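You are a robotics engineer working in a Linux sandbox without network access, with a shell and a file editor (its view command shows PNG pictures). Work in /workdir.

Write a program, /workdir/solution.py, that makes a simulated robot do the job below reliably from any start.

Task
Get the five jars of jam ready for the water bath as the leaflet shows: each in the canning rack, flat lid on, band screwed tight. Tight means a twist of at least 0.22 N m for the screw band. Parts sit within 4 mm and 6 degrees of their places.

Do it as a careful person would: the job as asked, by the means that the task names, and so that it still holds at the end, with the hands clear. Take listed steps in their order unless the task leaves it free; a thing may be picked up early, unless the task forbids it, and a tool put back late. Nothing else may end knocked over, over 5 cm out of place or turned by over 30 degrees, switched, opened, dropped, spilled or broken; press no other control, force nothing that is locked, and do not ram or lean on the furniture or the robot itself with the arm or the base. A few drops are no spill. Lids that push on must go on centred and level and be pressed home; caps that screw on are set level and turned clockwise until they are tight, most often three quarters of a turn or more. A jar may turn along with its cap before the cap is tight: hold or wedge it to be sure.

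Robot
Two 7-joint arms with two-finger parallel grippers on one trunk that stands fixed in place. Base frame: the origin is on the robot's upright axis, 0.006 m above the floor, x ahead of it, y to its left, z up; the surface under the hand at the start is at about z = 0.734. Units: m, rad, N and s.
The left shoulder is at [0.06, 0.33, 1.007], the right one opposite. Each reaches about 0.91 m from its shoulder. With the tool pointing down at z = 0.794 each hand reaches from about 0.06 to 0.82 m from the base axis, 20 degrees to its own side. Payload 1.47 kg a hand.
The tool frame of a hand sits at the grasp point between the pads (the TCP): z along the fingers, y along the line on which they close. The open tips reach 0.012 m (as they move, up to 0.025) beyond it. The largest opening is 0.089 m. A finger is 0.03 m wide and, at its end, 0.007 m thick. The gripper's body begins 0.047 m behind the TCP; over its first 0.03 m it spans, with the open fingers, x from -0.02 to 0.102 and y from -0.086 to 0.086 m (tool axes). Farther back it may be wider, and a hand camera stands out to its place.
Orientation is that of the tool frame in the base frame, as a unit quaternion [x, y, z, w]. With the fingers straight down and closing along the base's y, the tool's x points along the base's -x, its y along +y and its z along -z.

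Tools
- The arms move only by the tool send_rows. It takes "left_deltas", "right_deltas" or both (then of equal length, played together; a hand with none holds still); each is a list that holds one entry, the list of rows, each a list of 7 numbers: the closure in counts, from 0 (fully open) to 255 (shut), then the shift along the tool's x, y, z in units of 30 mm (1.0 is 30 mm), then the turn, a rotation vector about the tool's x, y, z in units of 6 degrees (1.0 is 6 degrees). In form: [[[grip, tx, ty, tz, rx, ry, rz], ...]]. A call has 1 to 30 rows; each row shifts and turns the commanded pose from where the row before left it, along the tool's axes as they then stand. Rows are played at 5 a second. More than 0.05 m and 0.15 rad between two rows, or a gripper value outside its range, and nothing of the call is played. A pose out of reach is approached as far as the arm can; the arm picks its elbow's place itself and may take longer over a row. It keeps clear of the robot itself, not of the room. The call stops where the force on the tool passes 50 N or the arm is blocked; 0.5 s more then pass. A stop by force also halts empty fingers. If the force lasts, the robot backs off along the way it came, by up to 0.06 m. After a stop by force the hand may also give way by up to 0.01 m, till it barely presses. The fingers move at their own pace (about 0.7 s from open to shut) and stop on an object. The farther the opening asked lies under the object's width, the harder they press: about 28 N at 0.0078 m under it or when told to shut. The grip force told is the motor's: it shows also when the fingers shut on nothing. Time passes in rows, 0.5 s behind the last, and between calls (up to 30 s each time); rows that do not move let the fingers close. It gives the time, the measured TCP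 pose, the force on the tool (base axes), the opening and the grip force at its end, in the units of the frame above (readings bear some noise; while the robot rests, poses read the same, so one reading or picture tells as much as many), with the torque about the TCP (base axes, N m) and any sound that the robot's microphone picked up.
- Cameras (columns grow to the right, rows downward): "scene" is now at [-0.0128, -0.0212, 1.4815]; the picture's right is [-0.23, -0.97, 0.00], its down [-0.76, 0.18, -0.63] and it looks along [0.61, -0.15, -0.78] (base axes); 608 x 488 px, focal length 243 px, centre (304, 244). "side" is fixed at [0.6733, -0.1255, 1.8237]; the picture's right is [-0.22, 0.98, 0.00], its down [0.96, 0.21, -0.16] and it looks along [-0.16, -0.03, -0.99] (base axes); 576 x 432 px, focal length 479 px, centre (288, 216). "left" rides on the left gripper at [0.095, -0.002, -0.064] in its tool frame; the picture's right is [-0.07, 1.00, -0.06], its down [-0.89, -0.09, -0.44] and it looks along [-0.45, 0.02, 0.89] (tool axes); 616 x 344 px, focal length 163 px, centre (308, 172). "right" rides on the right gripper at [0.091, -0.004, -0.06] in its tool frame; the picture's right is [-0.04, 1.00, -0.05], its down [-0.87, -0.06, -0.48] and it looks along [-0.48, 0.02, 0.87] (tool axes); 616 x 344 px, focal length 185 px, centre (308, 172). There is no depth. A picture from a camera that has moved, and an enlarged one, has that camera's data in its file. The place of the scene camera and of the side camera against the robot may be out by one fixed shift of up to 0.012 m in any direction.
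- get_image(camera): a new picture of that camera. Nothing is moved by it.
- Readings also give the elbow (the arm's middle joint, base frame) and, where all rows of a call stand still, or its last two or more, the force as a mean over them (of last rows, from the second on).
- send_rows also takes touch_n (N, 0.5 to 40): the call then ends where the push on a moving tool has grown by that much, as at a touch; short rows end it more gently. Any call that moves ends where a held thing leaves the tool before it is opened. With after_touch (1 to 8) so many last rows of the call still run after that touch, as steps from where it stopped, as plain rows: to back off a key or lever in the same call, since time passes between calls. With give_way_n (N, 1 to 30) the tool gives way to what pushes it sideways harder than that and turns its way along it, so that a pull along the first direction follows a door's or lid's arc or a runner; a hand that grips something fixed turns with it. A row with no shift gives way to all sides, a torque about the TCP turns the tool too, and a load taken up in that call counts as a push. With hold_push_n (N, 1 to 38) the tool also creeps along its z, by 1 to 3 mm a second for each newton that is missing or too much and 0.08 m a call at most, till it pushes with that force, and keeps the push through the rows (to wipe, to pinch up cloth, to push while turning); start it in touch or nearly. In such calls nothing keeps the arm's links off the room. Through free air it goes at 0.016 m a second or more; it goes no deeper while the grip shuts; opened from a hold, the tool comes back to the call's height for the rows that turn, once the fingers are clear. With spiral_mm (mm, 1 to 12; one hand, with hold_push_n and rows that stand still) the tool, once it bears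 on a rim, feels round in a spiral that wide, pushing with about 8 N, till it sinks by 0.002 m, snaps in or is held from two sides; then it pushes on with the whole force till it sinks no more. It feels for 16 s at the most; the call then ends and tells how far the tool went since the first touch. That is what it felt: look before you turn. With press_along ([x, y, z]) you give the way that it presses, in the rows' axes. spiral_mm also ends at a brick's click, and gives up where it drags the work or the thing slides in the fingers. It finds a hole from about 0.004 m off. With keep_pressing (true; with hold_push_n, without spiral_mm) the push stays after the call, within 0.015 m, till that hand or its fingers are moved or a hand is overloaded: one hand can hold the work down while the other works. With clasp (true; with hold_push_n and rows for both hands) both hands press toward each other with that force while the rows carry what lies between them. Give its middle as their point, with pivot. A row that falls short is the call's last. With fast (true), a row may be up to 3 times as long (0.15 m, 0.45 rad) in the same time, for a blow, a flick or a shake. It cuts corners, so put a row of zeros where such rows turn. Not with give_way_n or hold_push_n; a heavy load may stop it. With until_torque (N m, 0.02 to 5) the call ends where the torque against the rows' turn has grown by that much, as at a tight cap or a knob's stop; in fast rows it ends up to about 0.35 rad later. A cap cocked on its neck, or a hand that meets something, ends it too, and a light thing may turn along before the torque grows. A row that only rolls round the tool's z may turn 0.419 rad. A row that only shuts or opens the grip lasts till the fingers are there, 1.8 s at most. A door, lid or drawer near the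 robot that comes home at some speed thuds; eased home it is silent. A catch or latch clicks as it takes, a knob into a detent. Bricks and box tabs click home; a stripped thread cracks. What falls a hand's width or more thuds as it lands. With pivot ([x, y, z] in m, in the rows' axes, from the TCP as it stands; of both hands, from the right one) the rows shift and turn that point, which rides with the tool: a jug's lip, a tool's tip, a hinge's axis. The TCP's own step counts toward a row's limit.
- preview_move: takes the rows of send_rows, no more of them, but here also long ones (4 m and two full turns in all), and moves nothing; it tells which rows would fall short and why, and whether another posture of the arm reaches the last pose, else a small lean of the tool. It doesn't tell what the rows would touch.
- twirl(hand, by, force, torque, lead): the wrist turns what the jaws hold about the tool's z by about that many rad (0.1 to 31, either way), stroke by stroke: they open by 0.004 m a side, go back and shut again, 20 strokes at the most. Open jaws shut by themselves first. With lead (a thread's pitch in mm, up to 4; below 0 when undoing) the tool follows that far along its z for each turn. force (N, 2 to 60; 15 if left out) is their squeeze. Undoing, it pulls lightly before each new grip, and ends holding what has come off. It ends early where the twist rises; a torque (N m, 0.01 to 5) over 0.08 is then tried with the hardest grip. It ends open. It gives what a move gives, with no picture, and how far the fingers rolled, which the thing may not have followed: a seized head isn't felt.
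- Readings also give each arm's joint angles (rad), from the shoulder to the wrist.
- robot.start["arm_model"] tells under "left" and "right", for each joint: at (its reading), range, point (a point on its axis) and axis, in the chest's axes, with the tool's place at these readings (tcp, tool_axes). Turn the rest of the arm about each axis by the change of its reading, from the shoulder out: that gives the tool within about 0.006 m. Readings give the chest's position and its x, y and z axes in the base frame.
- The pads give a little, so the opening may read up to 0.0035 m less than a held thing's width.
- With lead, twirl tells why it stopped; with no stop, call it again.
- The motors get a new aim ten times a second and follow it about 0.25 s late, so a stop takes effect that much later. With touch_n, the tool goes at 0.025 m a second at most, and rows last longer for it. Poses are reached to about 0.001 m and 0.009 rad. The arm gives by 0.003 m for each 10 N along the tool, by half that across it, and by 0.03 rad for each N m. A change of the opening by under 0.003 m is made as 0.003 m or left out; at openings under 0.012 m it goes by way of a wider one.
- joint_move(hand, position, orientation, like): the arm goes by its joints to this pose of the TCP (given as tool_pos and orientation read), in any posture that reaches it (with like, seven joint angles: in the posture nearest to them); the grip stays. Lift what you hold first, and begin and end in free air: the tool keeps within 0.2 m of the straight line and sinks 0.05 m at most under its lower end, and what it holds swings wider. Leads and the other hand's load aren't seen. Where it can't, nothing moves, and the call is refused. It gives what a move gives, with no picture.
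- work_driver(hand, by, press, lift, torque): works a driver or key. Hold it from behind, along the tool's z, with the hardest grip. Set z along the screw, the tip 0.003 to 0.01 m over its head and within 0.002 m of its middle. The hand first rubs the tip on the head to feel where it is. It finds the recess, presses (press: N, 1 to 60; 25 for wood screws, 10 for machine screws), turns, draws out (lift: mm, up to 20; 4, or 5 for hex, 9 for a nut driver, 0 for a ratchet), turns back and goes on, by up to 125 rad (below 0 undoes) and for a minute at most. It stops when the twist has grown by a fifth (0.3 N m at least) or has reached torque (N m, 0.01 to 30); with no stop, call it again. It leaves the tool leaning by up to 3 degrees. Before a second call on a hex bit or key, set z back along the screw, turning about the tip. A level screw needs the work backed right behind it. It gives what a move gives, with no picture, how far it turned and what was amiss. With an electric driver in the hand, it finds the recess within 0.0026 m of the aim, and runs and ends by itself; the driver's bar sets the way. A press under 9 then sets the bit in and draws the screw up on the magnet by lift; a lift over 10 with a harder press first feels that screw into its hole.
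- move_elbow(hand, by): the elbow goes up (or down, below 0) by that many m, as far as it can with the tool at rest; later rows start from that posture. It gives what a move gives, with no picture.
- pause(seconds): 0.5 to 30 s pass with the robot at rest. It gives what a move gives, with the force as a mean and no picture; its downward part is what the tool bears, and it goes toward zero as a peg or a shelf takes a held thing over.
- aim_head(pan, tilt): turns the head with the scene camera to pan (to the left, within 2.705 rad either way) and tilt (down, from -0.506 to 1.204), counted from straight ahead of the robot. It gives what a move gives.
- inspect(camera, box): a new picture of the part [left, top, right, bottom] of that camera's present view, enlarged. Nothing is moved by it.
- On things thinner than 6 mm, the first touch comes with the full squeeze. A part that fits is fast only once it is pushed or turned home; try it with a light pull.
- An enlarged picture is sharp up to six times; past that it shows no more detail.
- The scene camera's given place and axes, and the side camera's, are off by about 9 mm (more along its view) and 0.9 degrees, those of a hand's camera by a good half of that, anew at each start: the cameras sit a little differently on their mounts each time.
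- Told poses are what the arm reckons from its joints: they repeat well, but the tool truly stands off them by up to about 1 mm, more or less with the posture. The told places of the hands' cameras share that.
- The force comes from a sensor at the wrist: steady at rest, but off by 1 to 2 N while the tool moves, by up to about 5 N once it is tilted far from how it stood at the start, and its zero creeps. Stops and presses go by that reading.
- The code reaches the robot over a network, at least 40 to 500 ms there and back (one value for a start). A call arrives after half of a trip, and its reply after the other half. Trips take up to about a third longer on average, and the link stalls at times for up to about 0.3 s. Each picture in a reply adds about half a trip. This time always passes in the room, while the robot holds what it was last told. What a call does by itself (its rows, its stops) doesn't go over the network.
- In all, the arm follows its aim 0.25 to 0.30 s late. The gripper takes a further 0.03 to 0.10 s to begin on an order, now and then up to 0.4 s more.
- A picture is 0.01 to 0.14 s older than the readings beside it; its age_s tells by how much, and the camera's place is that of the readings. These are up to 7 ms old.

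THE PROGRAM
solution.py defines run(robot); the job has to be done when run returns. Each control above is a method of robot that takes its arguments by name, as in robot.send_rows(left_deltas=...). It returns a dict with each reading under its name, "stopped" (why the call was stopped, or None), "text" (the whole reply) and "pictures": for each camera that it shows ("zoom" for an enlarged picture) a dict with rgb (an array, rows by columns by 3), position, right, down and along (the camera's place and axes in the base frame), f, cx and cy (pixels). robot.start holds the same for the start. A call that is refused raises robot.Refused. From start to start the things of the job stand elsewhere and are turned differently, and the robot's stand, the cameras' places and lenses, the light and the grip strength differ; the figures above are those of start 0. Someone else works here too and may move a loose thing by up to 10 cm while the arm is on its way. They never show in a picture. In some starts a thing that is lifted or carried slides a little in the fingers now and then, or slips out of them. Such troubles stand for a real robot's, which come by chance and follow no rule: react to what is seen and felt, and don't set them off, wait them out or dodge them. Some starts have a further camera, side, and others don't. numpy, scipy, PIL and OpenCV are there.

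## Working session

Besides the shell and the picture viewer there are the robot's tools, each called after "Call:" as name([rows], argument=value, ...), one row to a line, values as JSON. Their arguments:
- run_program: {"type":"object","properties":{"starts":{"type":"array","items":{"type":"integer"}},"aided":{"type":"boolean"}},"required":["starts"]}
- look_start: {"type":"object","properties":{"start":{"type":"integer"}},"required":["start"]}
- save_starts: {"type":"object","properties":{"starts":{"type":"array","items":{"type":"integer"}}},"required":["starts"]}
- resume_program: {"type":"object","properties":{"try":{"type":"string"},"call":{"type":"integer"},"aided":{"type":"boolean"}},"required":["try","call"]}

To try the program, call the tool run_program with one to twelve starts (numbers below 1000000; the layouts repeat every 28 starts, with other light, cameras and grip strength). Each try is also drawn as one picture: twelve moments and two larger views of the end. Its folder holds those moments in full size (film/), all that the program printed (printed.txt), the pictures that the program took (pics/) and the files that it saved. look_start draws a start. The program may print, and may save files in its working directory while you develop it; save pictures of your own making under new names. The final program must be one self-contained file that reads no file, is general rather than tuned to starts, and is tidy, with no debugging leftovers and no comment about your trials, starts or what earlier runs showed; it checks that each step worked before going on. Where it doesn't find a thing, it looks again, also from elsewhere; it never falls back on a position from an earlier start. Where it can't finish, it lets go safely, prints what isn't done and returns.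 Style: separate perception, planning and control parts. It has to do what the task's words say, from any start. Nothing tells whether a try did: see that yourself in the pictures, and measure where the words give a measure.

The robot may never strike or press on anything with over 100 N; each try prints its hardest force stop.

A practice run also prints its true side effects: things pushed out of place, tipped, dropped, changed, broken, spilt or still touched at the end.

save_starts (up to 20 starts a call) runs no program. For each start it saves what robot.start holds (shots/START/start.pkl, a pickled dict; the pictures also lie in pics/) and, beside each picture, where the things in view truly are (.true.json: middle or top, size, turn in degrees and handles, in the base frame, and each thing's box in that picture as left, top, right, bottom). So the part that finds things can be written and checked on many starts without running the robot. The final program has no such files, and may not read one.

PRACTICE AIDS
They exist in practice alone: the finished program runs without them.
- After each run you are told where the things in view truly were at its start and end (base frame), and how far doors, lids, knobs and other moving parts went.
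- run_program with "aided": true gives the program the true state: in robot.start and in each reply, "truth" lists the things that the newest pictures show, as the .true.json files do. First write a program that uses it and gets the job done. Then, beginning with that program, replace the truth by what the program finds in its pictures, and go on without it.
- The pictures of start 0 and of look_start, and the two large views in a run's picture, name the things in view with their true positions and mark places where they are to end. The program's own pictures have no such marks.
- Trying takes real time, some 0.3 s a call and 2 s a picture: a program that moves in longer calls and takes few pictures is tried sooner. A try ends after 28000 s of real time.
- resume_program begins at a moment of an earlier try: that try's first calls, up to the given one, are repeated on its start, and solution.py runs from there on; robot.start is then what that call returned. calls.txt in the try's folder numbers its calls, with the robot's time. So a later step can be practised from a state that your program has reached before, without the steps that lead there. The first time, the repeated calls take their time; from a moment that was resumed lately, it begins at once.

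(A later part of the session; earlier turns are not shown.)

```bash
cd /workdir && sed -n 1,330p src/5_job.py
```

```text
# =============================================================================
# The job
# =============================================================================

TABLE_GUESS = 0.738
RESISTING_TWIST, LEAST_TWIST, AIMED_TWIST = 0.14, 0.245, 0.29
RUNNING_PUSH = 6.0
# The push that holds a jar down, by the distance from the shoulder: a stretched arm bears less.
HOLDING_PUSH = ([0.68, 0.82], [32.0, 25.0])
THREAD_PITCH, THREAD_LENGTH = 0.0042, 0.0065
# Where the top of each part belongs, above the rack's plate.
SEATED = {"jar": 0.0645, "lid": 0.0657, "band": 0.0672}
# How far aside of its place a part may sit. A band may have drawn its jar across the ring's play.
PLAY = {"jar": 0.006, "lid": 0.0023, "band": 0.006}
# How far above its place a part begins to go in, and how far above it counts as having gone in.
ENTRY = {"jar": (RING_HEIGHT, 0.007), "lid": (HEIGHT["lid"], 0.007), "band": (HEIGHT["band"], 0.011)}
# Turn of the camera from straight out, lean toward the shoulder, lean to the side.
ATTITUDES = [(2.2, 0.0, 0.0), (1.3, 0.1, 0.5), (0.0, 0.65, 0.0), (-1.3, 0.1, -0.5), (-2.2, 0.0, 0.0)]
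SECOND_LOOKS = [(1.0, 0.1, 0.0), (-1.0, 0.1, 0.0)]
# How much higher than it seems a loose part may lie: it may have fallen off its peg, or onto the rack.
LIFTS = (0.0, -0.015, 0.015, 0.03, 0.045, 0.06)


def sits_at(part, place, proud):
    aside, higher = level_distance(part.top, place.top), part.top[2] - place.top[2]
    return aside < PLAY[part.kind] and -0.004 < higher < proud + 0.003 and part.tilt < 0.08


class Job:
    def __init__(self, robot):
        readings = dict(robot.start)
        chest = Pose(np.array(readings["chest position"]), turn(rotvec(np.array(readings["chest axes"]).T)))
        self.troubles = (Mishap, robot.Refused)
        kinematics = {hand: Kinematics(readings["arm_model"][hand], chest) for hand in HANDS}
        self.arms = {hand: Arm(robot, hand, kinematics[hand], readings) for hand in HANDS}
        self.cameras = Cameras(robot, self.arms)
        self.planner = Planner(kinematics, {hand: self.cameras.lenses[hand].pose.p for hand in HANDS})
        self.rack = self.leaflet = self.ground = self.origin = None
        self.loose = []
        self.rings = [{} for _ in range(COUNT)]
        self.twists = [0.0] * COUNT

    # ---- getting about ----

    def parts(self):
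        return self.loose + [part for ring in self.rings for part in ring.values()]

    def obstacles(self, spared=None):
        """All that is in the way, but for what stands where the spared part does."""
        parts = [part for part in self.parts() if spared is None or level_distance(part.top, spared.top) > 0.02]
        return Obstacles(self.rack, parts, self.leaflet, self.ground)

    def above(self, pose):
        return pose.shifted(UP * (self.rack.table + CARRY_HEIGHT - pose.p[2]))

    def travel(self, arm, goal, near=None):
        """Go through free air by the joints, to a posture with the elbow up unless another is given."""
        (posture,), _ = arm.kinematics.solve(goal[None], None if near is None else near[None])
        for waypoint in self.planner.detour(arm.hand, arm.posture, posture, self.rack and self.obstacles()):
            arm.go(waypoint)
        arm.go(posture, goal)

    def visit(self, arm, poses):
        """Take the hand to each of the poses that it can get to, and yield there."""
        for pose in poses:
            try:
                self.travel(arm, pose)
            except NoWay:
                continue
            yield pose

    def drawn_in(self, arm, pose):
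        """Above a pose and a little toward the shoulder, where the arm reaches more easily."""
        return self.above(pose.shifted(0.03 * unit(arm.kinematics.shoulder - pose.p)))

    def is_parked(self, hand):
        return np.linalg.norm(self.arms[hand].pose.p - self.planner.park(hand).p) < 0.03

    def park(self, *hands):
        for hand in hands:
            if not self.is_parked(hand):
                self.arms[hand].rise((self.rack.table if self.rack else TABLE_GUESS) + CARRY_HEIGHT)
                self.travel(self.arms[hand], self.planner.park(hand))

    def take_arm(self, hand):
        self.park(OTHER[hand])
        return self.arms[hand]

    # ---- looking ----

    def spot_rack(self, scale, scales):
        """A sighting of the rack by the head camera, wherever it stands."""
        z = self.rack.centre[2] if self.rack else TABLE_GUESS + PLATE_THICKNESS
        for aside in (0.0, -0.3, 0.3):
            middle = np.array([0.55, aside, z])
            if aside:
                self.cameras.aim_head(middle)
            for place in rack_candidates(self.cameras.zoom("scene", middle, 0.36), z):
                sighting = sight_rack(self.cameras.zoom("scene", place, 0.15), Rack(place, 0.0, scale), scales, 0.05)
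                if sighting:
                    return sighting
        raise Mishap("the rack isn't to be seen")

    def calibrate(self):
        """Find the rack and, by its holes seen from many sides, how the cameras truly sit."""
        self.park(*HANDS)
        first = self.spot_rack(1.0, np.arange(0.86, 1.2, 0.02))
        self.rack, sightings = first.rack, [first]
        self.leaflet = find_leaflet(self.cameras.whole("scene"), self.rack)
        for hand in HANDS:
            arm = self.take_arm(hand)
            for _ in self.visit(arm, self.planner.lookouts(hand, self.rack.centre, self.obstacles(), ATTITUDES)):
                view = self.cameras.zoom(hand, self.rack.centre, 0.125)
                sightings += filter(None, [sight_rack(view, self.rack, np.arange(0.9, 1.11, 0.02), 0.045)])
        self.park(*HANDS)
        last = sight_rack(self.cameras.zoom("scene", self.rack.centre, 0.14), self.rack)
        if not last or level_distance(last.rack.centre, self.rack.centre) > 0.002:
            raise Mishap("the rack has been moved")
        if any(sum(sighting.view.camera == hand for sighting in sightings) < 3 for hand in HANDS):
            raise Mishap("the hands' cameras don't make out the rack")
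        rack, errors = calibrate(sightings, self.rack)
        self.rack = find_rings([s.view.corrected(errors[s.view.camera]) for s in sightings], rack)
        self.cameras.errors = errors

    def model(self, kind, place, lift=0.0):
        """A part as it would lie at that place of the table: lids on pegs, the rest maybe on a board."""
        scale = self.rack.scale
        foot = lift + (BOARD_THICKNESS + PEG_HEIGHT * scale if kind == "lid" else BOARD_THICKNESS / 2)
        return Part(kind, np.r_[place[:2], self.rack.table + foot + HEIGHT[kind] * scale], UP, scale)

    def seated(self, kind, ring):
        """A part as it is to sit at a ring, over what is there already."""
        below = [part.top for other, part in self.rings[ring].items() if other != kind] or [self.rack.seat(ring)]
        height = self.rack.centre[2] + SEATED[kind] * self.rack.scale
        return Part(kind, np.r_[np.mean(below, 0)[:2], height], UP, self.rack.scale)

    def open_rings(self, kind):
        return [ring for ring in range(COUNT) if len(self.rings[ring]) == list(SEATED).index(kind)]

    def lacks(self, kind):
        return sum(part.kind == kind for part in self.loose) < len(self.open_rings(kind))

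    def gather(self, view, kind, middle, half, anywhere=False):
        """Add the loose parts that the view shows round a place: as they are laid out, or anywhere."""
        obstacles = self.obstacles()

        def allowed(place):
            alike = [view.on_plane(view.project(part.top), place[2]) for part in self.parts() if part.kind == kind]
            free = not self.rack.covers(place) and all(level_distance(place, part.top) > 0.035 for part in self.loose)
            return ((free or anywhere) and obstacles.to_leaflet(place) > 0.005
                    and all(level_distance(place, other) > 0.025 for other in alike))

        found = [part for lift in (LIFTS if anywhere else LIFTS[:1])
                 for part in find_parts(view, self.model(kind, middle, lift), half, allowed)]
        for part in best_of(found, len(found)):
            if kind == "jar" and not anywhere:
                closer = self.cameras.zoom(view.camera, part.middle, 0.08)
                part, = best_of([part, fit_part([closer], self.model(kind, part.top), 0.015)], 1)
            if allowed(part.top):
                self.loose.append(part)

    def follow_rack(self, rack):
        """Take the rack to stand as now seen, with all that is in it."""
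        change = Pose(rack.centre, about(UP, rack.yaw - self.rack.yaw)) @ Pose(-self.rack.centre, np.eye(3))
        self.rings = [{kind: part.moved(change) for kind, part in ring.items()} for ring in self.rings]
        self.rack = rack

    def relocate_rack(self):
        sighting = sight_rack(self.cameras.zoom("scene", self.rack.centre, 0.14), self.rack, reach=0.008)
        if sighting:
            self.follow_rack(sighting.rack)
        else:
            sighting = self.spot_rack(self.rack.scale, (1.0,))
            rack = find_rings([sighting.view], sighting.rack)
            self.follow_rack(replace(rack, yaw=nearest_yaw(rack.yaw, self.rack.yaw, 2 * np.pi / COUNT)))

    def further_views(self):
        """Closer views of the rack and the table, by the head and then by the hands, each with its middle."""
        for ahead, aside in [(0.0, 0.0), *product((-0.15, 0.15), (0.5, 0.17, -0.17, -0.5))]:
            middle = self.rack.centre + [ahead, aside, 0.0]
            yield self.cameras.zoom("scene", middle, 0.22), middle
        for hand, (ahead, aside) in product(HANDS, [(0.05, 0.05), (0.1, 0.35), (-0.12, 0.3)]):
            middle = self.rack.centre + [ahead, aside * SIDE[hand], 0.0]
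            lookouts = self.planner.lookouts(hand, middle, self.obstacles(), [(0.0, 0.2, 0.0)])
            for _ in self.visit(self.take_arm(hand), lookouts):
                yield self.cameras.zoom(hand, middle, 0.22), middle

    def survey(self, kind):
        """See how things stand now; look on from elsewhere while parts of the kind are missing."""
        self.park(*HANDS)
        self.relocate_rack()
        view = self.cameras.whole("scene")
        self.leaflet, self.ground = find_leaflet(view, self.rack), Ground(view, self.rack)
        before = self.loose
        self.loose = [part for part in before if self.rack.covers(part.top) and not part.failures]
        for middle in (self.rack.centre + 0.33 * Y, self.rack.centre - 0.33 * Y):
            view = self.cameras.zoom("scene", middle, 0.36)
            for wanted in SEATED:
                if any(wanted not in ring for ring in self.rings):
                    self.gather(view, wanted, middle, 0.36)
        for view, middle in self.further_views() if self.lacks(kind) else ():
            self.gather(view, kind, middle, 0.22, anywhere=True)
            if not self.lacks(kind):
                break
        for part in self.loose:
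            part.failures = sum(old.failures for old in before if level_distance(old.top, part.top) < 0.02)

    def view_of(self, arm, *parts):
        ends = [end for part in parts for end in (part.top, part.top - part.axis * part.height)]
        return self.cameras.zoom(arm.hand, ends, parts[0].radius + 0.025)

    def look(self, arm, part, reach=0.006):
        """The part as the hand's camera finds it near where it is taken to be, or None."""
        view = self.view_of(arm, part)
        found = track_part(view, part, reach)
        return found if is_seen(view, found) else None

    def check(self, arm, part, reach=0.006):
        found = self.look(arm, part, reach)
        if not found:
            raise Mishap(f"the {part.kind} isn't where it should be")
        return found

    def locate(self, arm, part, pose):
        """A loose part as seen from two sides on the way to the pose, on the head camera's line of sight."""
        sight = self.cameras.lenses["scene"].pose.p - part.top
        guesses = [replace(part, top=part.top + sight * lift / sight[2], axis=UP) for lift in (0.0, -0.015, 0.015)]
        lookouts = self.planner.side_lookouts(arm.hand, pose, self.obstacles())
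        views = [self.view_of(arm, *guesses) for _ in self.visit(arm, lookouts)]
        self.travel(arm, pose)
        views.insert(0, self.view_of(arm, *guesses))
        found = search_part(views, guesses + [part])
        if not is_seen(views[0], found):
            raise Mishap(f"the {part.kind} isn't where it was")
        return found

    # ---- picking and placing ----

    def pick(self, arm, part, hold_costs):
        """Take the part up; returns it in the tool's frame."""
        holds = [(hold, cost) for (hold, _), cost in zip(holds_of(part), hold_costs) if np.isfinite(cost)]
        obstacles = self.obstacles(part)
        arm.grip(2 * part.radius + WIDE)
        grasp = self.planner.best_pose(arm.hand, part, holds, WIDE, obstacles, arm.roll)
        part = self.locate(arm, part, self.above(grasp))
        grasp = self.planner.best_pose(arm.hand, part, holds, WIDE, obstacles, arm.roll)
        clear = part.axis * ((part.top - grasp.p) @ part.axis + 0.04)
        self.travel(arm, self.above(grasp.shifted(clear)))
        arm.approach(grasp.shifted(clear))
        found = self.check(arm, part)
        grasp = grasp.shifted(found.top - part.top)
        arm.settle(grasp.shifted(clear))
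        if arm.feel(grasp, 0.003) and np.linalg.norm(arm.pose.p - grasp.p) > 0.003:
            raise Mishap(f"the fingers don't get down beside the {part.kind}")
        part = self.check(arm, found)
        arm.grip(0.0)
        self.origin = arm.pose
        if abs(arm.read("opening") - 2 * part.radius) > 0.007:
            raise Mishap(f"the fingers didn't shut on the {part.kind}")
        held = part.moved(arm.pose.inverse())
        arm.rise(self.rack.table + CARRY_HEIGHT)
        return replace(held, top=held.top * [1, 0, 1], axis=unit(held.axis * [1, 0, 1]))

    def check_held(self, arm, held):
        """The held part in the tool's frame: as it was taken, unless it is seen to have slid."""
        if not arm.holding:
            raise Mishap(f"the {held.kind} has slipped out of the fingers")
        seen = self.check(arm, held.moved(arm.pose), 0.012).moved(arm.pose.inverse())
        slid = np.linalg.norm(seen.top - held.top) > (0.0035 if held.kind == "lid" else 0.0018)
        return seen if slid or np.linalg.norm(seen.axis - held.axis) > 0.055 else held

    def check_ring(self, arm, ring):
        """Look at the uppermost thing at a ring, or else at the rack."""
        for part in list(self.rings[ring].values())[-1:]:
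            found = self.look(arm, part)
            if found:
                shift = Pose((found.top - part.top) * [1, 1, 0], np.eye(3))
                self.rings[ring] = {kind: other.moved(shift) for kind, other in self.rings[ring].items()}
                return
        sighting = sight_rack(self.cameras.zoom(arm.hand, self.rack.centre, 0.11), self.rack, reach=0.008)
        if not sighting:
            raise Mishap("the rack isn't where it was")
        self.follow_rack(sighting.rack)

    def bring(self, arm, held, ring):
        """Carry the held part over its ring; returns it in the tool's frame."""
        held = self.check_held(arm, held)
        place, hold = self.seated(held.kind, ring), held.frame.inverse()
        if held.kind == "band":
            pose, _ = self.planner.stroke(arm.hand, place, [hold], self.obstacles(place))
        else:
            pose = self.planner.best_pose(arm.hand, place, [(hold, 0.0)], SNUG, self.obstacles(place), arm.roll)
        self.travel(arm, self.above(pose))
        self.check_ring(arm, ring)
        return self.check_held(arm, held)

    def set_down(self, arm, held, ring):
        """Lower the held part to its place, trying a little aside where it catches."""
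        place = self.seated(held.kind, ring)
        begins, entered = np.multiply(ENTRY[held.kind], held.scale)
        clear = UP * (begins + 0.008)
        step, force, nudge = (0.002, 6.0, 0.0025) if held.kind == "jar" else (0.001, 3.0, 0.0013)
        arm.settle(self.above(aligned(arm.pose, held, place)))
        arm.approach(aligned(arm.pose, held, place).shifted(clear))
        for aside in (0.0, *nudge * heading(np.radians([0, 144, 288, 72, 216]))):
            held = self.check_held(arm, held)
            pose = aligned(arm.pose, held, place).shifted(aside)
            arm.settle(pose.shifted(clear))
            arm.feel(pose.shifted(-UP * (0.001 if held.kind == "lid" else 0.003)), step, force)
            if arm.pose.p[2] - pose.p[2] < entered:
                self.rings[ring][held.kind], self.origin = held.moved(arm.pose), None
                return
            arm.move(pose.shifted(clear), 0.004)
        raise Mishap(f"the {held.kind} doesn't go down to its place")

    def release(self, arm, kind, ring, proud):
        arm.grip(2 * self.rings[ring][kind].radius + SNUG)
        arm.rise(self.rack.table + CARRY_HEIGHT)
        self.confirm(arm, kind, ring, proud)

    def confirm(self, arm, kind, ring, proud):
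        """See that a part sits level at its place, or at most so much higher; else it counts as loose again."""
        place, sightings = self.seated(kind, ring), []
        lookouts = self.planner.lookouts(arm.hand, place.top, self.obstacles(), SECOND_LOOKS)
        for _ in chain([arm.pose], self.visit(arm, lookouts)):
            part = self.look(arm, place, 0.012)
            if part and sits_at(part, place, proud):
                self.rings[ring][kind] = part
```

```bash
cd /workdir && sed -n 331,700p src/5_job.py
```

```text
                if kind == "band":
                    self.rings[ring] = {name: replace(under, top=np.r_[part.top[:2], under.top[2]])
                                        for name, under in self.rings[ring].items()}
                return
            sightings += filter(None, [part])
        del self.rings[ring][kind]
        self.loose += best_of(sightings, 1)
        raise Mishap(f"the {kind} doesn't sit well")

    # ---- screwing ----

    def regrip(self, arm, band):
        """Take the band anew where the longest stroke begins; returns it as seen, and that stroke's angle."""
        holds = [hold_at(band, lean, DEPTHS["band"][0] * band.scale) for lean in LEANS[LEANS >= 0]]
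        start, angle = self.planner.stroke(arm.hand, band, holds, self.obstacles(band))
        arm.grip(2 * band.radius + SNUG)
        arm.rise(arm.pose.p[2] + 0.03)
        self.travel(arm, start.shifted(0.03 * UP))
        found = self.check(arm, band)
        start = start.shifted(found.top - band.top)
        arm.settle(start.shifted(0.02 * UP))
        arm.approach(start)
        arm.grip(0.0)
        return found, angle

    def screw(self, arm, ring):
        """Turn the band that the hand has set on its jar down, stroke by stroke, until the jar turns along."""
        place, band, turned = self.seated("band", ring), self.rings[ring]["band"], 0.0
        held = band.moved(arm.pose.inverse())
        _, room = self.planner.stroke(arm.hand, place, [held.frame.inverse()], self.obstacles(place))
        while True:
            proud = max(band.top[2] - place.top[2], 0.0)
            needed = 1.5 + 1.25 * 2 * np.pi * proud / THREAD_PITCH
            arm.swing(band.top, min(room, needed), rest=0, **arm.pressing(RUNNING_PUSH))
            turned += room
            if needed <= room or turned > 25.0:
                break
            band, room = self.regrip(arm, replace(held.moved(arm.pose), axis=UP))
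            held = band.moved(arm.pose.inverse())

    def twist(self, arm, band, grip):
        """Turn the band in short strokes from that grip until it resists; returns the twist that it bore."""
        strokes = []
        for _ in range(40):
            arm.settle(grip)
            unloaded, twists = arm.load(band.top), []
            arm.grip(0.0)
            for _ in range(3):
                arm.swing(band.top, TWIST_STROKE / 3, 0.025, rest=0)
                twists.append((arm.load(band.top) - unloaded)[1, 2])
            arm.grip(2 * band.radius + SNUG)
            if strokes or max(twists) > RESISTING_TWIST:
                strokes.append(np.median(twists))
            else:
                grip = grip.shifted(-UP * THREAD_PITCH * TWIST_STROKE / (2 * np.pi))
            if sum(twist > AIMED_TWIST for twist in strokes) >= 2 or len(strokes) >= 7:
                break
        return max(strokes, default=0.0)

    def hold_down(self, arm, twist, band, force):
        arm.approach(twist.approach)
        arm.approach(twist.press.shifted(0.007 * UP))
        arm.settle(twist.press.shifted(0.007 * UP))
        unloaded = arm.load(band.top)
        if not arm.feel(twist.press.shifted(-0.012 * UP), 0.002):
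            raise Mishap("the lid isn't to be felt")
        arm.bear_down(band.top, force, unloaded)

    def tighten(self, ring, tries):
        """Twist a band tight while the other hand holds the jar down by its lid."""
        band = replace(self.rings[ring]["band"], axis=UP)
        twists = self.planner.twists(band, self.obstacles(band))
        if not twists:
            raise Mishap("there is no room for both hands at the jar")
        twist = twists[min(4 * tries, len(twists) // 2)]
        turner, presser = self.take_arm(twist.hand), self.arms[OTHER[twist.hand]]
        turner.grip(2 * band.radius + SNUG)
        self.travel(turner, self.drawn_in(turner, twist.grip))
        turner.approach(twist.grip.shifted(HOVER * UP))
        found = self.look(turner, band) or band
        twist = twist.shifted(found.top - band.top)
        turner.settle(twist.grip.shifted(0.025 * UP))
        turner.approach(twist.grip)
        presser.grip(PRESS_OPENING)
        self.travel(presser, twist.ready, twist.posture)
        push = np.interp(level_distance(band.top, presser.kinematics.shoulder), *HOLDING_PUSH)
        try:
            self.hold_down(presser, twist, found, push + (2.0 if self.twists[ring] else -2.0) * tries)
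            self.twists[ring] = max(self.twists[ring], self.twist(turner, found, twist.grip))
        finally:
            turner.grip(2 * band.radius + SNUG)
            presser.move(presser.pose.shifted(0.018 * UP), 0.004)
            presser.move(twist.approach)
            presser.move(twist.ready)
            self.park(presser.hand)
            turner.rise(twist.grip.p[2] + HOVER)
            turner.move(self.drawn_in(turner, twist.grip))
        self.confirm(turner, "band", ring, THREAD_LENGTH if self.twists[ring] > RESISTING_TWIST else 0.0)

    # ---- the steps in their order ----

    def let_go(self):
        """Put back what a hand still holds, and take the hands away."""
        for arm in self.arms.values():
            if arm.holding and self.origin is not None and np.linalg.norm(arm.pose.p - self.origin.p) > 0.005:
                arm.rise(self.rack.table + CARRY_HEIGHT)
                self.travel(arm, self.above(self.origin))
                arm.feel(self.origin, 0.003)
            if arm.closure == SHUT:
                arm.grip(arm.read("opening") + SNUG)
        self.park(*HANDS)

    def attempt(self, step, *arguments):
        try:
            step(*arguments)
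            return True
        except self.troubles as trouble:
            print(f"Trouble: {trouble}")
            self.let_go()
            return False

    def serve_next(self, kind):
        parts, rings = [part for part in self.loose if part.kind == kind], self.open_rings(kind)
        if not parts:
            raise Mishap(f"no further {kind} is to be found")
        parts = [part for part in parts if self.rack.covers(part.top) and part.failures < 2] or parts
        busy = next((hand for hand in HANDS if not self.is_parked(hand)), None)
        hand, i, j, costs = self.planner.transfer(parts, [self.seated(kind, ring) for ring in rings],
                                                  self.obstacles, busy)
        arm = self.take_arm(hand)
        parts[i].failures += 1
        held = self.pick(arm, parts[i], costs)
        self.loose.remove(parts[i])
        self.set_down(arm, self.bring(arm, held, rings[j]), rings[j])
        if kind == "band":
            self.screw(arm, rings[j])
        self.release(arm, kind, rings[j], THREAD_LENGTH if kind == "band" else 0.0)

    def serve_all(self, kind):
        for _ in range(9):
            if self.open_rings(kind) and self.attempt(self.survey, kind):
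                while self.open_rings(kind) and self.attempt(self.serve_next, kind):
                    pass

    def work(self):
        if not self.cameras.errors and not any(self.attempt(self.calibrate) for _ in range(3)):
            raise Mishap("the rack couldn't be located")
        for kind in SEATED:
            self.serve_all(kind)
        for tries, ring in product(range(3), range(COUNT)):
            if "band" in self.rings[ring] and self.twists[ring] < LEAST_TWIST:
                self.attempt(self.tighten, ring, tries)
                if "band" not in self.rings[ring]:
                    self.twists[ring] = 0.0
                    self.serve_all("band")
        self.park(*HANDS)

    def report(self):
        for ring, (parts, twist) in enumerate(zip(self.rings, self.twists), 1):
            missing = [kind for kind in SEATED if kind not in parts]
            if missing:
                print(f"Not done: ring {ring} lacks its {', '.join(missing)}.")
            elif twist < LEAST_TWIST:
                print(f"Not done: the band at ring {ring} isn't surely tight; it bore {twist:.2f} N m.")
            else:
                print(f"Ring {ring} is ready; its band bore {twist:.2f} N m.")


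def run(robot):
    job = Job(robot)
    try:
        job.attempt(job.work)
    except job.troubles as trouble:
        print(f"The hands couldn't be cleared: {trouble}")
    job.report()
```

```bash
cd /workdir && cat tr.sh ln.sh; ls runs | tail -30
```

```text
#!/bin/bash
# tr.sh RUN [lines before] [max troubles]
grep -B${2:-2} -m${3:-20} TROUBLE runs/$1/trace.txt | sed -e "s/{'touch_n': \([0-9.]*\)}/tn\1/; s/; the commanded pose is now the measured one//; s/  */ /g; s/, / /g" | cut -c1-250
#!/bin/bash
# ln.sh RUN from to
awk -v a=$2 -v b=$3 '{ if (match($0,/#[0-9]+/)) n=substr($0,RSTART+1,RLENGTH-1)+0; if (n>=a && n<=b) print }' runs/$1/trace.txt | sed -e "s/{'touch_n': \([0-9.]*\)}/tn\1/; s/; the commanded pose is now the measured one//; s/  */ /g; s/, / /g; s/\[('[a-z]*_still pressing with' [0-9]*)\]//" | cut -c1-${4:-250}
016_start3
016_start4
016_start5
017_start3
018_start0
018_start10
018_start11
018_start12
018_start13
018_start15
018_start2
018_start5
018_start6
018_start7
018_start8
018_start9
019_start10
020_start2
021_start0
021_start1
021_start12
021_start13
021_start14
021_start16
021_start17
021_start3
021_start37
021_start4
021_start6
021_start8
```

```bash
cd /workdir && cat dev/harness.py; for r in 021_start3 021_start4; do echo == $r; ./tr.sh $r 8 2 | cut -c1-260; done
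```

```text
# ======== development harness (not part of the final program) ========
import os, pickle, sys, time, traceback
np.set_printoptions(precision=1, suppress=True, linewidth=200)
_NAMES = {'canning jar': 'jar', 'screw band': 'band', 'flat lid': 'lid', 'canning rack': 'rack'}
_out = []
def _p(*a):
    _out.append(' '.join(str(x) for x in a))
def _stack():
    return '>'.join(f.name for f in traceback.extract_stack()[:-2] if f.name in vars(Job) or f.name in vars(Arm)).replace('attempt>','').replace('work>','').replace('serve_all>','').replace('serve_next>','').replace('>follow','').replace('>play','')
class _Robot:
    def __init__(s, r):
        s.r, s.n, s.truth, s.Refused, s.start = r, 0, None, r.Refused, r.start
    def __getattr__(s, name):
        def call(**kw):
            t = time.time()
            try: rep = getattr(s.r, name)(**kw)
            except s.Refused as e:
                _p('   REFUSED #%d' % s.n, _stack(), e, np.round(kw.get('like', 0), 2).tolist()); raise
            s.n += 1
            if rep.get('truth'): s.truth = rep['truth']
            if name not in ('inspect', 'get_image', 'preview_move'):
                h = kw.get('hand') or ('left' if 'left_deltas' in kw else 'right')
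                o = {k: v for k, v in kw.items() if 'deltas' not in k and k not in ('press_along', 'pivot', 'keep_pressing', 'like', 'position', 'orientation', 'hand')}
                n = len(kw[h + '_deltas'][0]) if name == 'send_rows' else name
                _p('#%d t%.0f' % (s.n, rep['time']), h[0], _stack(), n, o or '', rep[h + '_tool_pos'], 'F', rep[h + '_contact_force'], 'T', rep[h + '_torque'], 'R', np.degrees(np.arcsin(Rotation.from_quat(rep[h + '_orientation']).as_matrix()[2, :2])), 'o', rep[h + '_opening'], rep[h + '_grip_force'], 'q', np.array(rep[h + '_joint angles']),
                   ('OTHER F %s T %s' % (rep[OTHER[h] + '_contact_force'], rep[OTHER[h] + '_torque'])) if np.linalg.norm(rep[OTHER[h] + '_contact_force']) > 4 else '',
                   'STOP:' + rep['stopped'].replace('the force on the tool changed by as much as was asked', 'TOUCH')[:160] if rep['stopped'] else '', [(k, v) for k, v in rep.items() if k not in s.start and k not in ('stopped', 'text', 'truth') and 'joints allow' not in k and not k.startswith('stopped') and 'mean' not in k] or '')
            return rep
        return call
_run, _checks = run, []
def run(robot):
    R = _Robot(robot); t0 = time.time()
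    def nearest(kind, p):
        ts = [t for t in R.truth or [] if _NAMES.get(t['name']) == kind]
        return min(ts, key=lambda t: np.linalg.norm(t['centre'] - p)) if ts else None
    def traced(fit):
      def traced_fit(views, guess, *a, **k):
        part = fit(views, guess, *a, **k)
        if sys._getframe(1).f_code.co_name not in ('find_parts', 'track_part', 'search_part'):
            t = nearest(part.kind, part.middle)
            vs = [replace(v, rgb=cv2.imencode('.jpg', v.rgb[..., ::-1], [cv2.IMWRITE_JPEG_QUALITY, 97])[1]) for v in (views if isinstance(views, list) else [views])]
            g = guess[0] if isinstance(guess, list) else guess
            _checks.append(dict(n=R.n, at=_stack(), view=vs[0], more=vs[1:], guess=g, guesses=guess, args=a, part=part, truth=R.truth))
            _p('   #%d fit' % R.n, _stack(), part.kind, (part.top * 1000), 'moved', (part.top - g.top) * 1000, 'tilt %.1f score %.2f' % (np.degrees(part.tilt), part.score), kind_by_colour(views[0] if isinstance(views, list) else views, part),
               '| ERR %s tilt %d yaw %d jar %s' % ((part.middle - t['centre']) * 1000, t['tilt'], t['yaw'], nearest('jar', part.middle) and nearest('jar', part.middle)['yaw']) if t else '')
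        return part
      return traced_fit
    for name in ('fit_part', 'track_part', 'search_part'): globals()[name] = traced(globals()[name])
    init, attempt, follow, survey = Job.__init__, Job.attempt, Job.follow_rack, Job.survey
    keys = ('rack', 'leaflet', 'ground', 'loose', 'rings', 'twists')
    def plain(x):
        if isinstance(x, (Rack, Part, Pose, Ground, Grid, View)): return ('@', type(x).__name__, plain(vars(x)))
        if isinstance(x, dict): return {k: plain(v) for k, v in x.items()}
        if isinstance(x, list): return [plain(v) for v in x]
        return x
    def rich(x):
        if isinstance(x, tuple) and len(x) == 3 and isinstance(x[0], str) and x[0] == '@':
            o = object.__new__(globals()[x[1]]); vars(o).update(rich(x[2])); return o
        if isinstance(x, dict): return {k: rich(v) for k, v in x.items()}
        if isinstance(x, list): return [rich(v) for v in x]
        return x
    points = {}
    RESUME = None
    if RESUMES:
        opts = [(r, int(n), pickle.load(open('/workdir/runs/%s/points.pkl' % r, 'rb'))) for r, n in zip(RESUMES[::2], RESUMES[1::2])]
        *RESUME, saved = min(opts, key=lambda o: abs(o[2][o[1]]['readings']['time'] - robot.start['time']) + 1e3 * sum(np.abs(np.subtract(o[2][o[1]]['readings'][h + '_joint angles'], robot.start[h + '_joint angles'])).sum() for h in HANDS))
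        print('resumed', RESUME)
        R.start, R.n = saved['start'], RESUME[1]
    points['start'] = R.start
    def traced_init(s, r):
        init(s, r)
        if RESUME:
            state = rich(saved[RESUME[1]])
            vars(s).update(state['job']); s.cameras.errors = state['errors']; s.arms['left'].readings.update(state['readings'])
            for h in HANDS: s.arms[h].closure = state['closure'][h]
    def traced_attempt(s, step, *a):
        points[R.n] = pickle.loads(pickle.dumps(plain(dict(job={k: getattr(s, k) for k in keys}, errors=s.cameras.errors, closure={h: s.arms[h].closure for h in HANDS}, readings={k: v for k, v in s.arms['left'].readings.items() if k != 'pictures'}))))
        _p('== POINT', R.n, step.__name__, a, 'real %.0f' % (time.time() - t0))
        def inner(*a):
            try: step(*a)
            except s.troubles as e:
                _p('!! TROUBLE #%d' % R.n, e); raise
        return attempt(s, inner, *a)
    def traced_follow(s, rack):
        t = nearest('rack', rack.centre)
        _p('   #%d rack' % R.n, rack.centre * 1000, 'moved', (rack.centre - s.rack.centre) * 1000, 'dyaw %.1f s %.3f' % (np.degrees(rack.yaw - s.rack.yaw), rack.scale), '| ERR %s %.1f' % (np.r_[(rack.centre - t['centre'])[:2], rack.table - t['foot_top_z'][0]] * 1000, (np.degrees(rack.yaw) - 90 - t['yaw'] + 36) % 72 - 36) if t else '')
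        follow(s, rack)
    def traced_survey(s, *a):
        survey(s, *a)
        _p('   survey', [(p.kind, *np.round(p.top[:2], 3).tolist(), round(np.degrees(p.tilt)), round(p.score, 2)) for p in s.loose])
    twist = Job.twist
    def traced_twist(s, arm, band, grip):
        log, grip0, load0 = [], arm.grip, arm.load
        def rel():
            if not R.start.get('truth'): return None
            rep = R.inspect(camera=arm.hand, box=[250, 100, 370, 300]); o = []
            for k in ('band', 'jar'):
                t = nearest(k, band.top); o.append(t['yaw'] if t and level_distance(t['centre'], band.top) < .02 else np.nan)
            return o[0], (o[1] - o[0]) % 360
        def load(p):
            v = load0(p); log.append((v[1, 2], s.arms[OTHER[arm.hand]].load(p)[1, 2], float(arm.read('grip_force')))); return v
        def grip_(o):
            grip0(o)
            if o and log:
                a = np.array(log); log.clear()
                _p('   STROKE', ' '.join('%.2f' % t for t in a[1:, 0] - a[0, 0]), '| P', ' '.join('%.2f' % t for t in a[:, 1]), '| g', *a[1:, 2], '| band,rel', rel())
        _p('   STROKE start', rel())
        arm.grip, arm.load = grip_, load
        try: return twist(s, arm, band, grip)
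        finally: del arm.grip, arm.load
    Job.twist = traced_twist
    Job.__init__, Job.attempt, Job.follow_rack, Job.survey = traced_init, traced_attempt, traced_follow, traced_survey
    try:
        _run(R)
    except Exception:
        print(traceback.format_exc()[-1500:])
    open('trace.txt', 'w').write('\n'.join(_out) + '\n')
    pickle.dump(points, open('points.pkl', 'wb')); pickle.dump(plain(_checks), open('checks.pkl', 'wb'))
    print('calls', R.n, 'real %.0f' % (time.time() - t0))
== 021_start3
 #153 fit pick>check>look jar [745.3 193.9 805.8] moved [-0.3 0.1 -0.8] tilt 17.2 score 0.71 jar | ERR [-0.1 -0.1 -0.6] tilt 17 yaw -110 jar -110.0
#154 t264 l pick>settle>move 2 [0.7475 0.1942 0.8469] F [-0.2 0.0 -0.1] T [0.0 -0.03 0.02] R [8.2 0.6] o 0.0715 0.0 q [ 0.2 0.8 -0. 1.2 0. 1. -0. ] 
#155 t268 l pick>feel 15 tn3.0 [0.7362 0.195 0.8048] F [-0.1 0.1 -0.1] T [-0.02 -0.01 0.02] R [8.8 0.6] o 0.0715 0.1 q [ 0.2 0.8 -0. 1.4 0. 0.8 0. ] 
 #156 fit pick>check>look jar [745.8 194. 806.4] moved [0.5 0. 0.6] tilt 17.4 score 0.74 jar | ERR [ 0.4 -0.1 0. ] tilt 17 yaw -110 jar -110.0
#157 t270 l pick>grip 1 [0.7362 0.1951 0.8047] F [-0.1 0.0 -0.1] T [-0.01 0.0 0.02] R [8.7 0.6] o 0.0531 27.7 q [ 0.2 0.8 -0. 1.3 0. 0.8 0. ] 
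#158 t272 l pick>rise>move 8 [0.7356 0.1957 0.9079] F [-0.2 0.1 -2.2] T [-0.01 -0.03 0.02] R [8.7 0.6] o 0.0531 27.8 q [ 0.2 0.7 -0. 1.3 0. 1. 0. ] 
 #159 fit bring>check_held>check>look jar [745.2 194.3 910.4] moved [0.1 0.2 0.7] tilt 17.3 score 0.74 jar | ERR [ 0.8 -0.2 -0. ] tilt 17 yaw -110 jar -110.0
#160 t275 l bring>travel>go joint_move [0.6858 -0.0694 0.9088] F [-0.2 0.4 -2.3] T [-0.05 -0.03 0.0] R [26.1 -0.1] o 0.0531 28.2 q [ 0.5 0.7 0. 1.4 0.1 0.6 -0.2] 
!! TROUBLE #161 the rack isn't where it was
== 021_start4
== POINT 148 serve_next ('jar',) real 265
#149 t244 l pick>grip 1 [0.4889 -0.1662 0.9061] F [-0.1 -0.2 0.0] T [0.02 -0.03 0.0] R [ 0. -0.2] o 0.0691 0.2 q [ 0.8 0.7 0.1 1.2 -0. 1.2 -0.7] 
#150 t246 l pick>locate>visit>travel>go joint_move [0.6108 0.3422 0.9091] F [-0.1 -0.1 -0.4] T [0.0 -0.04 0.0] R [-5.5 -5.1] o 0.0691 0.2 q [ 0.1 0.3 -0. 1.8 -0.1 1.1 -0.6] 
#152 t249 l pick>locate>travel>go joint_move [0.61 0.344 0.9093] F [-0.3 -0.3 0.1] T [0.02 -0.05 0.0] R [-7.5 1. ] o 0.0691 0.2 q [ 0. 0.3 0. 1.8 -0.1 1.1 -1.5] 
 #153 fit pick>locate jar [610.3 347.5 800.4] moved [0.2 0.5 0.3] tilt 0.3 score 0.67 jar | ERR [ 0.3 -0.7 0.8] tilt 0 yaw 89 jar 89.0
#154 t251 l pick>travel>go joint_move [0.6102 0.3445 0.9089] F [-0.5 -0.1 -0.1] T [-0.01 -0.08 -0.01] R [-7.9 -0.1] o 0.0691 0.0 q [ 0. 0.3 -0. 1.8 -0.2 1. -1.5] 
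#155 t255 l pick>approach>feel 14 tn4.0 [0.6104 0.3444 0.8407] F [-0.3 -0.2 -0.2] T [0.02 -0.05 0.0] R [-7.9 -0. ] o 0.0691 0.1 q [ 0. 0.4 -0. 1.9 -0.2 0.9 -1.4] 
 #156 fit pick>check>look jar [602.7 355.6 800.5] moved [-7.6 8.1 0.1] tilt 3.2 score 0.08 None | ERR [ -5.7 -52.8 0.9] tilt 0 yaw 90 jar 90.0
!! TROUBLE #156 the jar isn't where it should be
```

```bash
cd /workdir && ./ln.sh 021_start3 160 200 | cut -c1-220; ls runs/021_start3/pics | sed -n 1,8p; ls runs/021_start3/pics | grep -E '^0?16[0-2]'; cat dev/show.py
```

```text
#160 t275 l bring>travel>go joint_move [0.6858 -0.0694 0.9088] F [-0.2 0.4 -2.3] T [-0.05 -0.03 0.0] R [26.1 -0.1] o 0.0531 28.2 q [ 0.5 0.7 0. 1.4 0.1 0.6 -0.2] 
!! TROUBLE #161 the rack isn't where it was
#162 t277 l let_go>travel>go joint_move [0.7361 0.195 0.9087] F [-0.4 -0.1 -1.9] T [0.03 -0.04 0.01] R [8.9 0.8] o 0.0531 28.0 q [0.2 0.7 0. 1.3 0. 1. 0. ] 
#163 t283 l let_go>feel 30 tn3.0 [0.735 0.195 0.8204] F [-0.3 0.2 -1.9] T [-0.02 -0.04 0.01] R [8.3 0.4] o 0.0531 27.6 q [0.2 0.8 0. 1.3 0. 0.9 0. ] 
#164 t285 l let_go>feel 5 tn3.0 [0.7341 0.1949 0.8057] F [-0.3 0.2 -2.0] T [-0.02 -0.05 0.01] R [8.2 0.4] o 0.0531 28.2 q [0.2 0.8 0. 1.3 0. 0.8 0. ] 
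#165 t286 l let_go>grip 1 [0.7343 0.1948 0.8062] F [0.0 0.0 -0.1] T [0.0 0.01 0.01] R [8.3 0.4] o 0.0628 0.0 q [0.2 0.8 0. 1.3 0. 0.8 0. ] 
#166 t289 l let_go>park>rise>move 8 [0.7343 0.1947 0.9091] F [-0.1 0.0 -0.3] T [0.0 -0.01 0.01] R [8.3 0.4] o 0.0628 0.0 q [0.2 0.7 0. 1.2 0. 1.1 0. ] 
#167 t291 l let_go>park>travel>go joint_move [0.3296 0.38 1.1199] F [0.0 0.0 -0.1] T [0.01 0.02 0.01] R [ 0.2 -0.2] o 0.0628 0.0 q [-0.2 -0.7 -0. 2.2 -0. 1.6 -0.7] 
== POINT 167 traced_survey ('jar',) real 303
 #168 rack [622.2 -67.2 745.8] moved [-0.2 0.4 0. ] dyaw 0.1 s 0.988 | ERR [-0.8 -0.2 -0.1] -0.4
 #171 fit survey>gather jar [740.5 192.9 810.3] moved [-5.9 -1.7 3.7] tilt 19.2 score 0.56 jar | ERR [-5. -1.7 4.2] tilt 19 yaw -110 jar -110.0
 survey [('jar' 0.741 0.193 19 0.56) ('band' 0.419 0.31 2 0.85) ('band' 0.464 0.411 4 0.84) ('band' 0.58 0.338 1 0.81) ('lid' 0.585 -0.372 1 0.93) ('lid' 0.607 -0.294 1 0.93) ('lid' 0.675 -0.398 1 0.93) ('lid' 0.692 -0.3
== POINT 172 serve_next ('jar',) real 315
#173 t300 l pick>grip 1 [0.3299 0.38 1.1201] F [0.0 -0.1 -0.2] T [0.02 0.01 0.02] R [ 0.1 -0.1] o 0.0715 0.1 q [-0.2 -0.7 -0. 2.2 -0. 1.6 -0.7] 
#174 t303 l pick>locate>visit>travel>go joint_move [0.7308 0.1942 0.9081] F [0.0 -0.1 -0.3] T [0.01 0.0 0.02] R [ 5. -2.5] o 0.0715 0.0 q [ 0.2 0.7 0.1 1.2 0. 1.1 -0.9] 
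#176 t305 l pick>locate>travel>go joint_move [0.731 0.1939 0.9099] F [0.1 -0.1 0.3] T [0.01 0.0 0.01] R [5.1 2.6] o 0.0715 0.1 q [ 0.2 0.7 -0. 1.2 0.1 1.2 0. ] 
 #177 fit pick>locate jar [745.4 194.6 807. ] moved [ 4.8 1.6 -3.2] tilt 18.3 score 0.58 jar | ERR [ 0.4 -0.1 0.8] tilt 19 yaw -110 jar -110.0
#178 t307 l pick>travel>go joint_move [0.7495 0.1958 0.9083] F [-0.2 0.0 -0.4] T [0.01 -0.04 0.01] R [5.8 2.5] o 0.0715 0.0 q [ 0.2 0.8 -0. 1. 0.1 1.2 -0. ] 
#179 t311 l pick>approach>feel 13 tn4.0 [0.7494 0.1959 0.8489] F [-0.1 0.1 -0.1] T [-0.01 -0.01 0.02] R [5.8 2.5] o 0.0715 0.1 q [ 0.2 0.9 -0. 1.1 0.1 1. -0. ] 
 #180 fit pick>check>look jar [745.1 194.7 806.1] moved [-0.2 0.1 -0.9] tilt 18.7 score 0.72 jar | ERR [-0.1 0.7 -0. ] tilt 19 yaw -110 jar -110.0
#181 t313 l pick>settle>move 2 [0.7494 0.1963 0.8468] F [0.0 0.0 -0.1] T [-0.01 -0.01 0.01] R [5.8 2.5] o 0.0715 0.2 q [ 0.2 0.9 -0. 1.1 0.1 1. -0. ] 
#182 t314 l pick>settle>move 2 [0.7495 0.1951 0.8471] F [0.0 -0.1 0.1] T [0.02 0.0 0.01] R [5.8 2.5] o 0.0715 0.1 q [ 0.2 0.9 -0. 1.1 0.1 1. -0. ] 
#183 t318 l pick>feel 15 tn3.0 [0.7352 0.1951 0.8043] F [0.1 0.1 -0.2] T [-0.02 0.01 0.02] R [5.8 2.5] o 0.0715 0.1 q [ 0.2 0.9 -0. 1.3 0.1 0.9 -0. ] 
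 #184 fit pick>check>look jar [745.3 194.5 806.4] moved [ 0.2 -0.2 0.3] tilt 18.6 score 0.74 jar | ERR [0.2 0.4 0.2] tilt 19 yaw -110 jar -110.0
#185 t320 l pick>grip 1 [0.7355 0.1954 0.805] F [0.1 -0.5 -0.1] T [0.03 0.01 0.01] R [5.8 2.5] o 0.0531 27.4 q [ 0.2 0.9 -0. 1.3 0.1 0.9 -0. ] 
#186 t323 l pick>rise>move 8 [0.7364 0.196 0.9085] F [-0.2 -0.3 -2.0] T [0.04 -0.04 0.01] R [6. 2.6] o 0.0531 28.0 q [ 0.2 0.8 -0. 1.1 0.1 1.1 -0. ] 
 #187 fit bring>check_held>check>look jar [746. 194.3 909.9] moved [-0.1 -0.1 -0. ] tilt 18.5 score 0.75 jar | ERR [-0.1 -0.2 -0.3] tilt 19 yaw -110 jar -110.0
#188 t325 l bring>travel>go joint_move [0.6861 -0.0684 0.9087] F [0.0 0.1 -2.3] T [-0.02 -0.03 0.02] R [24.2 -0. ] o 0.0531 28.1 q [ 0.5 0.7 0. 1.3 0.1 0.7 -0.2] 
 #189 rack [623.2 -67.1 745.8] moved [1. 0.1 0. ] dyaw -0.5 s 0.988 | ERR [ 0.2 -0.1 -0.1] -0.9
 #190 fit bring>check_held>check>look jar [692.1 -75.7 913.6] moved [-0.8 -1.6 0.4] tilt 0.6 score 0.68 jar | ERR [ 0.3 -0.4 -0.2] tilt 0 yaw -141 jar -141.0
#191 t327 l set_down>settle>move 2 [0.6854 -0.0708 0.9088] F [-0.1 0.1 -2.1] T [-0.02 0.0 0.0] R [24.4 0.1] o 0.0531 27.4 q [ 0.5 0.7 0. 1.3 0.1 0.7 -0.2] 
#192 t328 l set_down>settle>move 2 [0.6866 -0.0698 0.9091] F [-0.3 0.0 -2.2] T [0.0 -0.03 0.02] R [24.4 0.1] o 0.0531 28.4 q [ 0.5 0.7 0. 1.3 0.1 0.7 -0.2] 
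#193 t332 l set_down>approach>feel 14 tn4.0 [0.6874 -0.0698 0.8406] F [-0.2 0.1 -2.0] T [0.0 -0.02 0.02] R [24.3 -0. ] o 0.0531 28.5 q [ 0.5 0.8 0. 1.4 0.1 0.5 -0.2] 
 #194 fit set_down>check_held>check>look jar [694.4 -75.9 845.4] moved [ 0.2 -0.4 0.3] tilt 0.6 score 0.75 jar | ERR [0.7 0. 0.6] tilt 0 yaw -141 jar -141.0
#195 t334 l set_down>settle>move 2 [0.6864 -0.071 0.8399] F [-0.1 0.2 -2.0] T [-0.02 0.0 0.0] R [24.4 0.1] o 0.0531 27.7 q [ 0.5 0.8 0. 1.4 0.1 0.5 -0.2] 
#196 t335 l set_down>settle>move 2 [0.6863 -0.0701 0.8417] F [-0.2 0.1 -2.2] T [-0.01 -0.03 0.01] R [24.8 -0.2] o 0.0531 27.5 q [ 0.5 0.8 0. 1.4 0.1 0.5 -0.2] 
#197 t340 l set_down>feel 20 tn6.0 [0.6878 -0.0701 0.8045] F [-0.6 0.1 2.7] T [0.01 0.04 0.04] R [24.4 0.1] o 0.0531 27.8 q [ 0.5 0.9 0. 1.4 0.1 0.5 -0.2] 
#198 t342 l release>grip 1 [0.6877 -0.07 0.8044] F [-0.5 -0.1 -0.1] T [0.0 -0.06 0.03] R [24.4 0.1] o 0.0628 0.1 q [ 0.5 0.9 0. 1.4 0.1 0.5 -0.2] 
#199 t344 l release>rise>move 8 [0.6868 -0.0698 0.9067] F [-0.2 -0.2 0.0] T [0.02 -0.03 0.03] R [24.4 0.1] o 0.0628 0.0 q [ 0.5 0.7 0. 1.3 0.1 0.7 -0.2] 
 #200 fit release>confirm>look jar [694.4 -76. 809.5] moved [ 1.2 -0.4 0. ] tilt 0.6 score 0.76 jar | ERR [ 0.7 -0.1 0.7] tilt 0 yaw -141 jar -141.0
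== POINT 200 traced_survey ('lid',) real 360
000_left.json
000_left.png
000_right.json
000_right.png
000_scene.json
000_scene.png
000_side.json
000_side.png
160_zoom.json
160_zoom.png
# show.py RUN n n n ... : fits at these call numbers (raw view + overlay)
from lib import *
C=checks(sys.argv[1]); ims=[]
for n in sys.argv[2:]:
    for c in C:
        if c['n']==int(n):
            v=c['view']; k=260/max(v.rgb.shape[:2]); ims.append(cv2.resize(v.rgb,None,fx=k,fy=k,interpolation=cv2.INTER_AREA)); ims.append(draw(v,c['part'],n,260))
montage(ims,6 if len(ims)>4 else len(ims))
```

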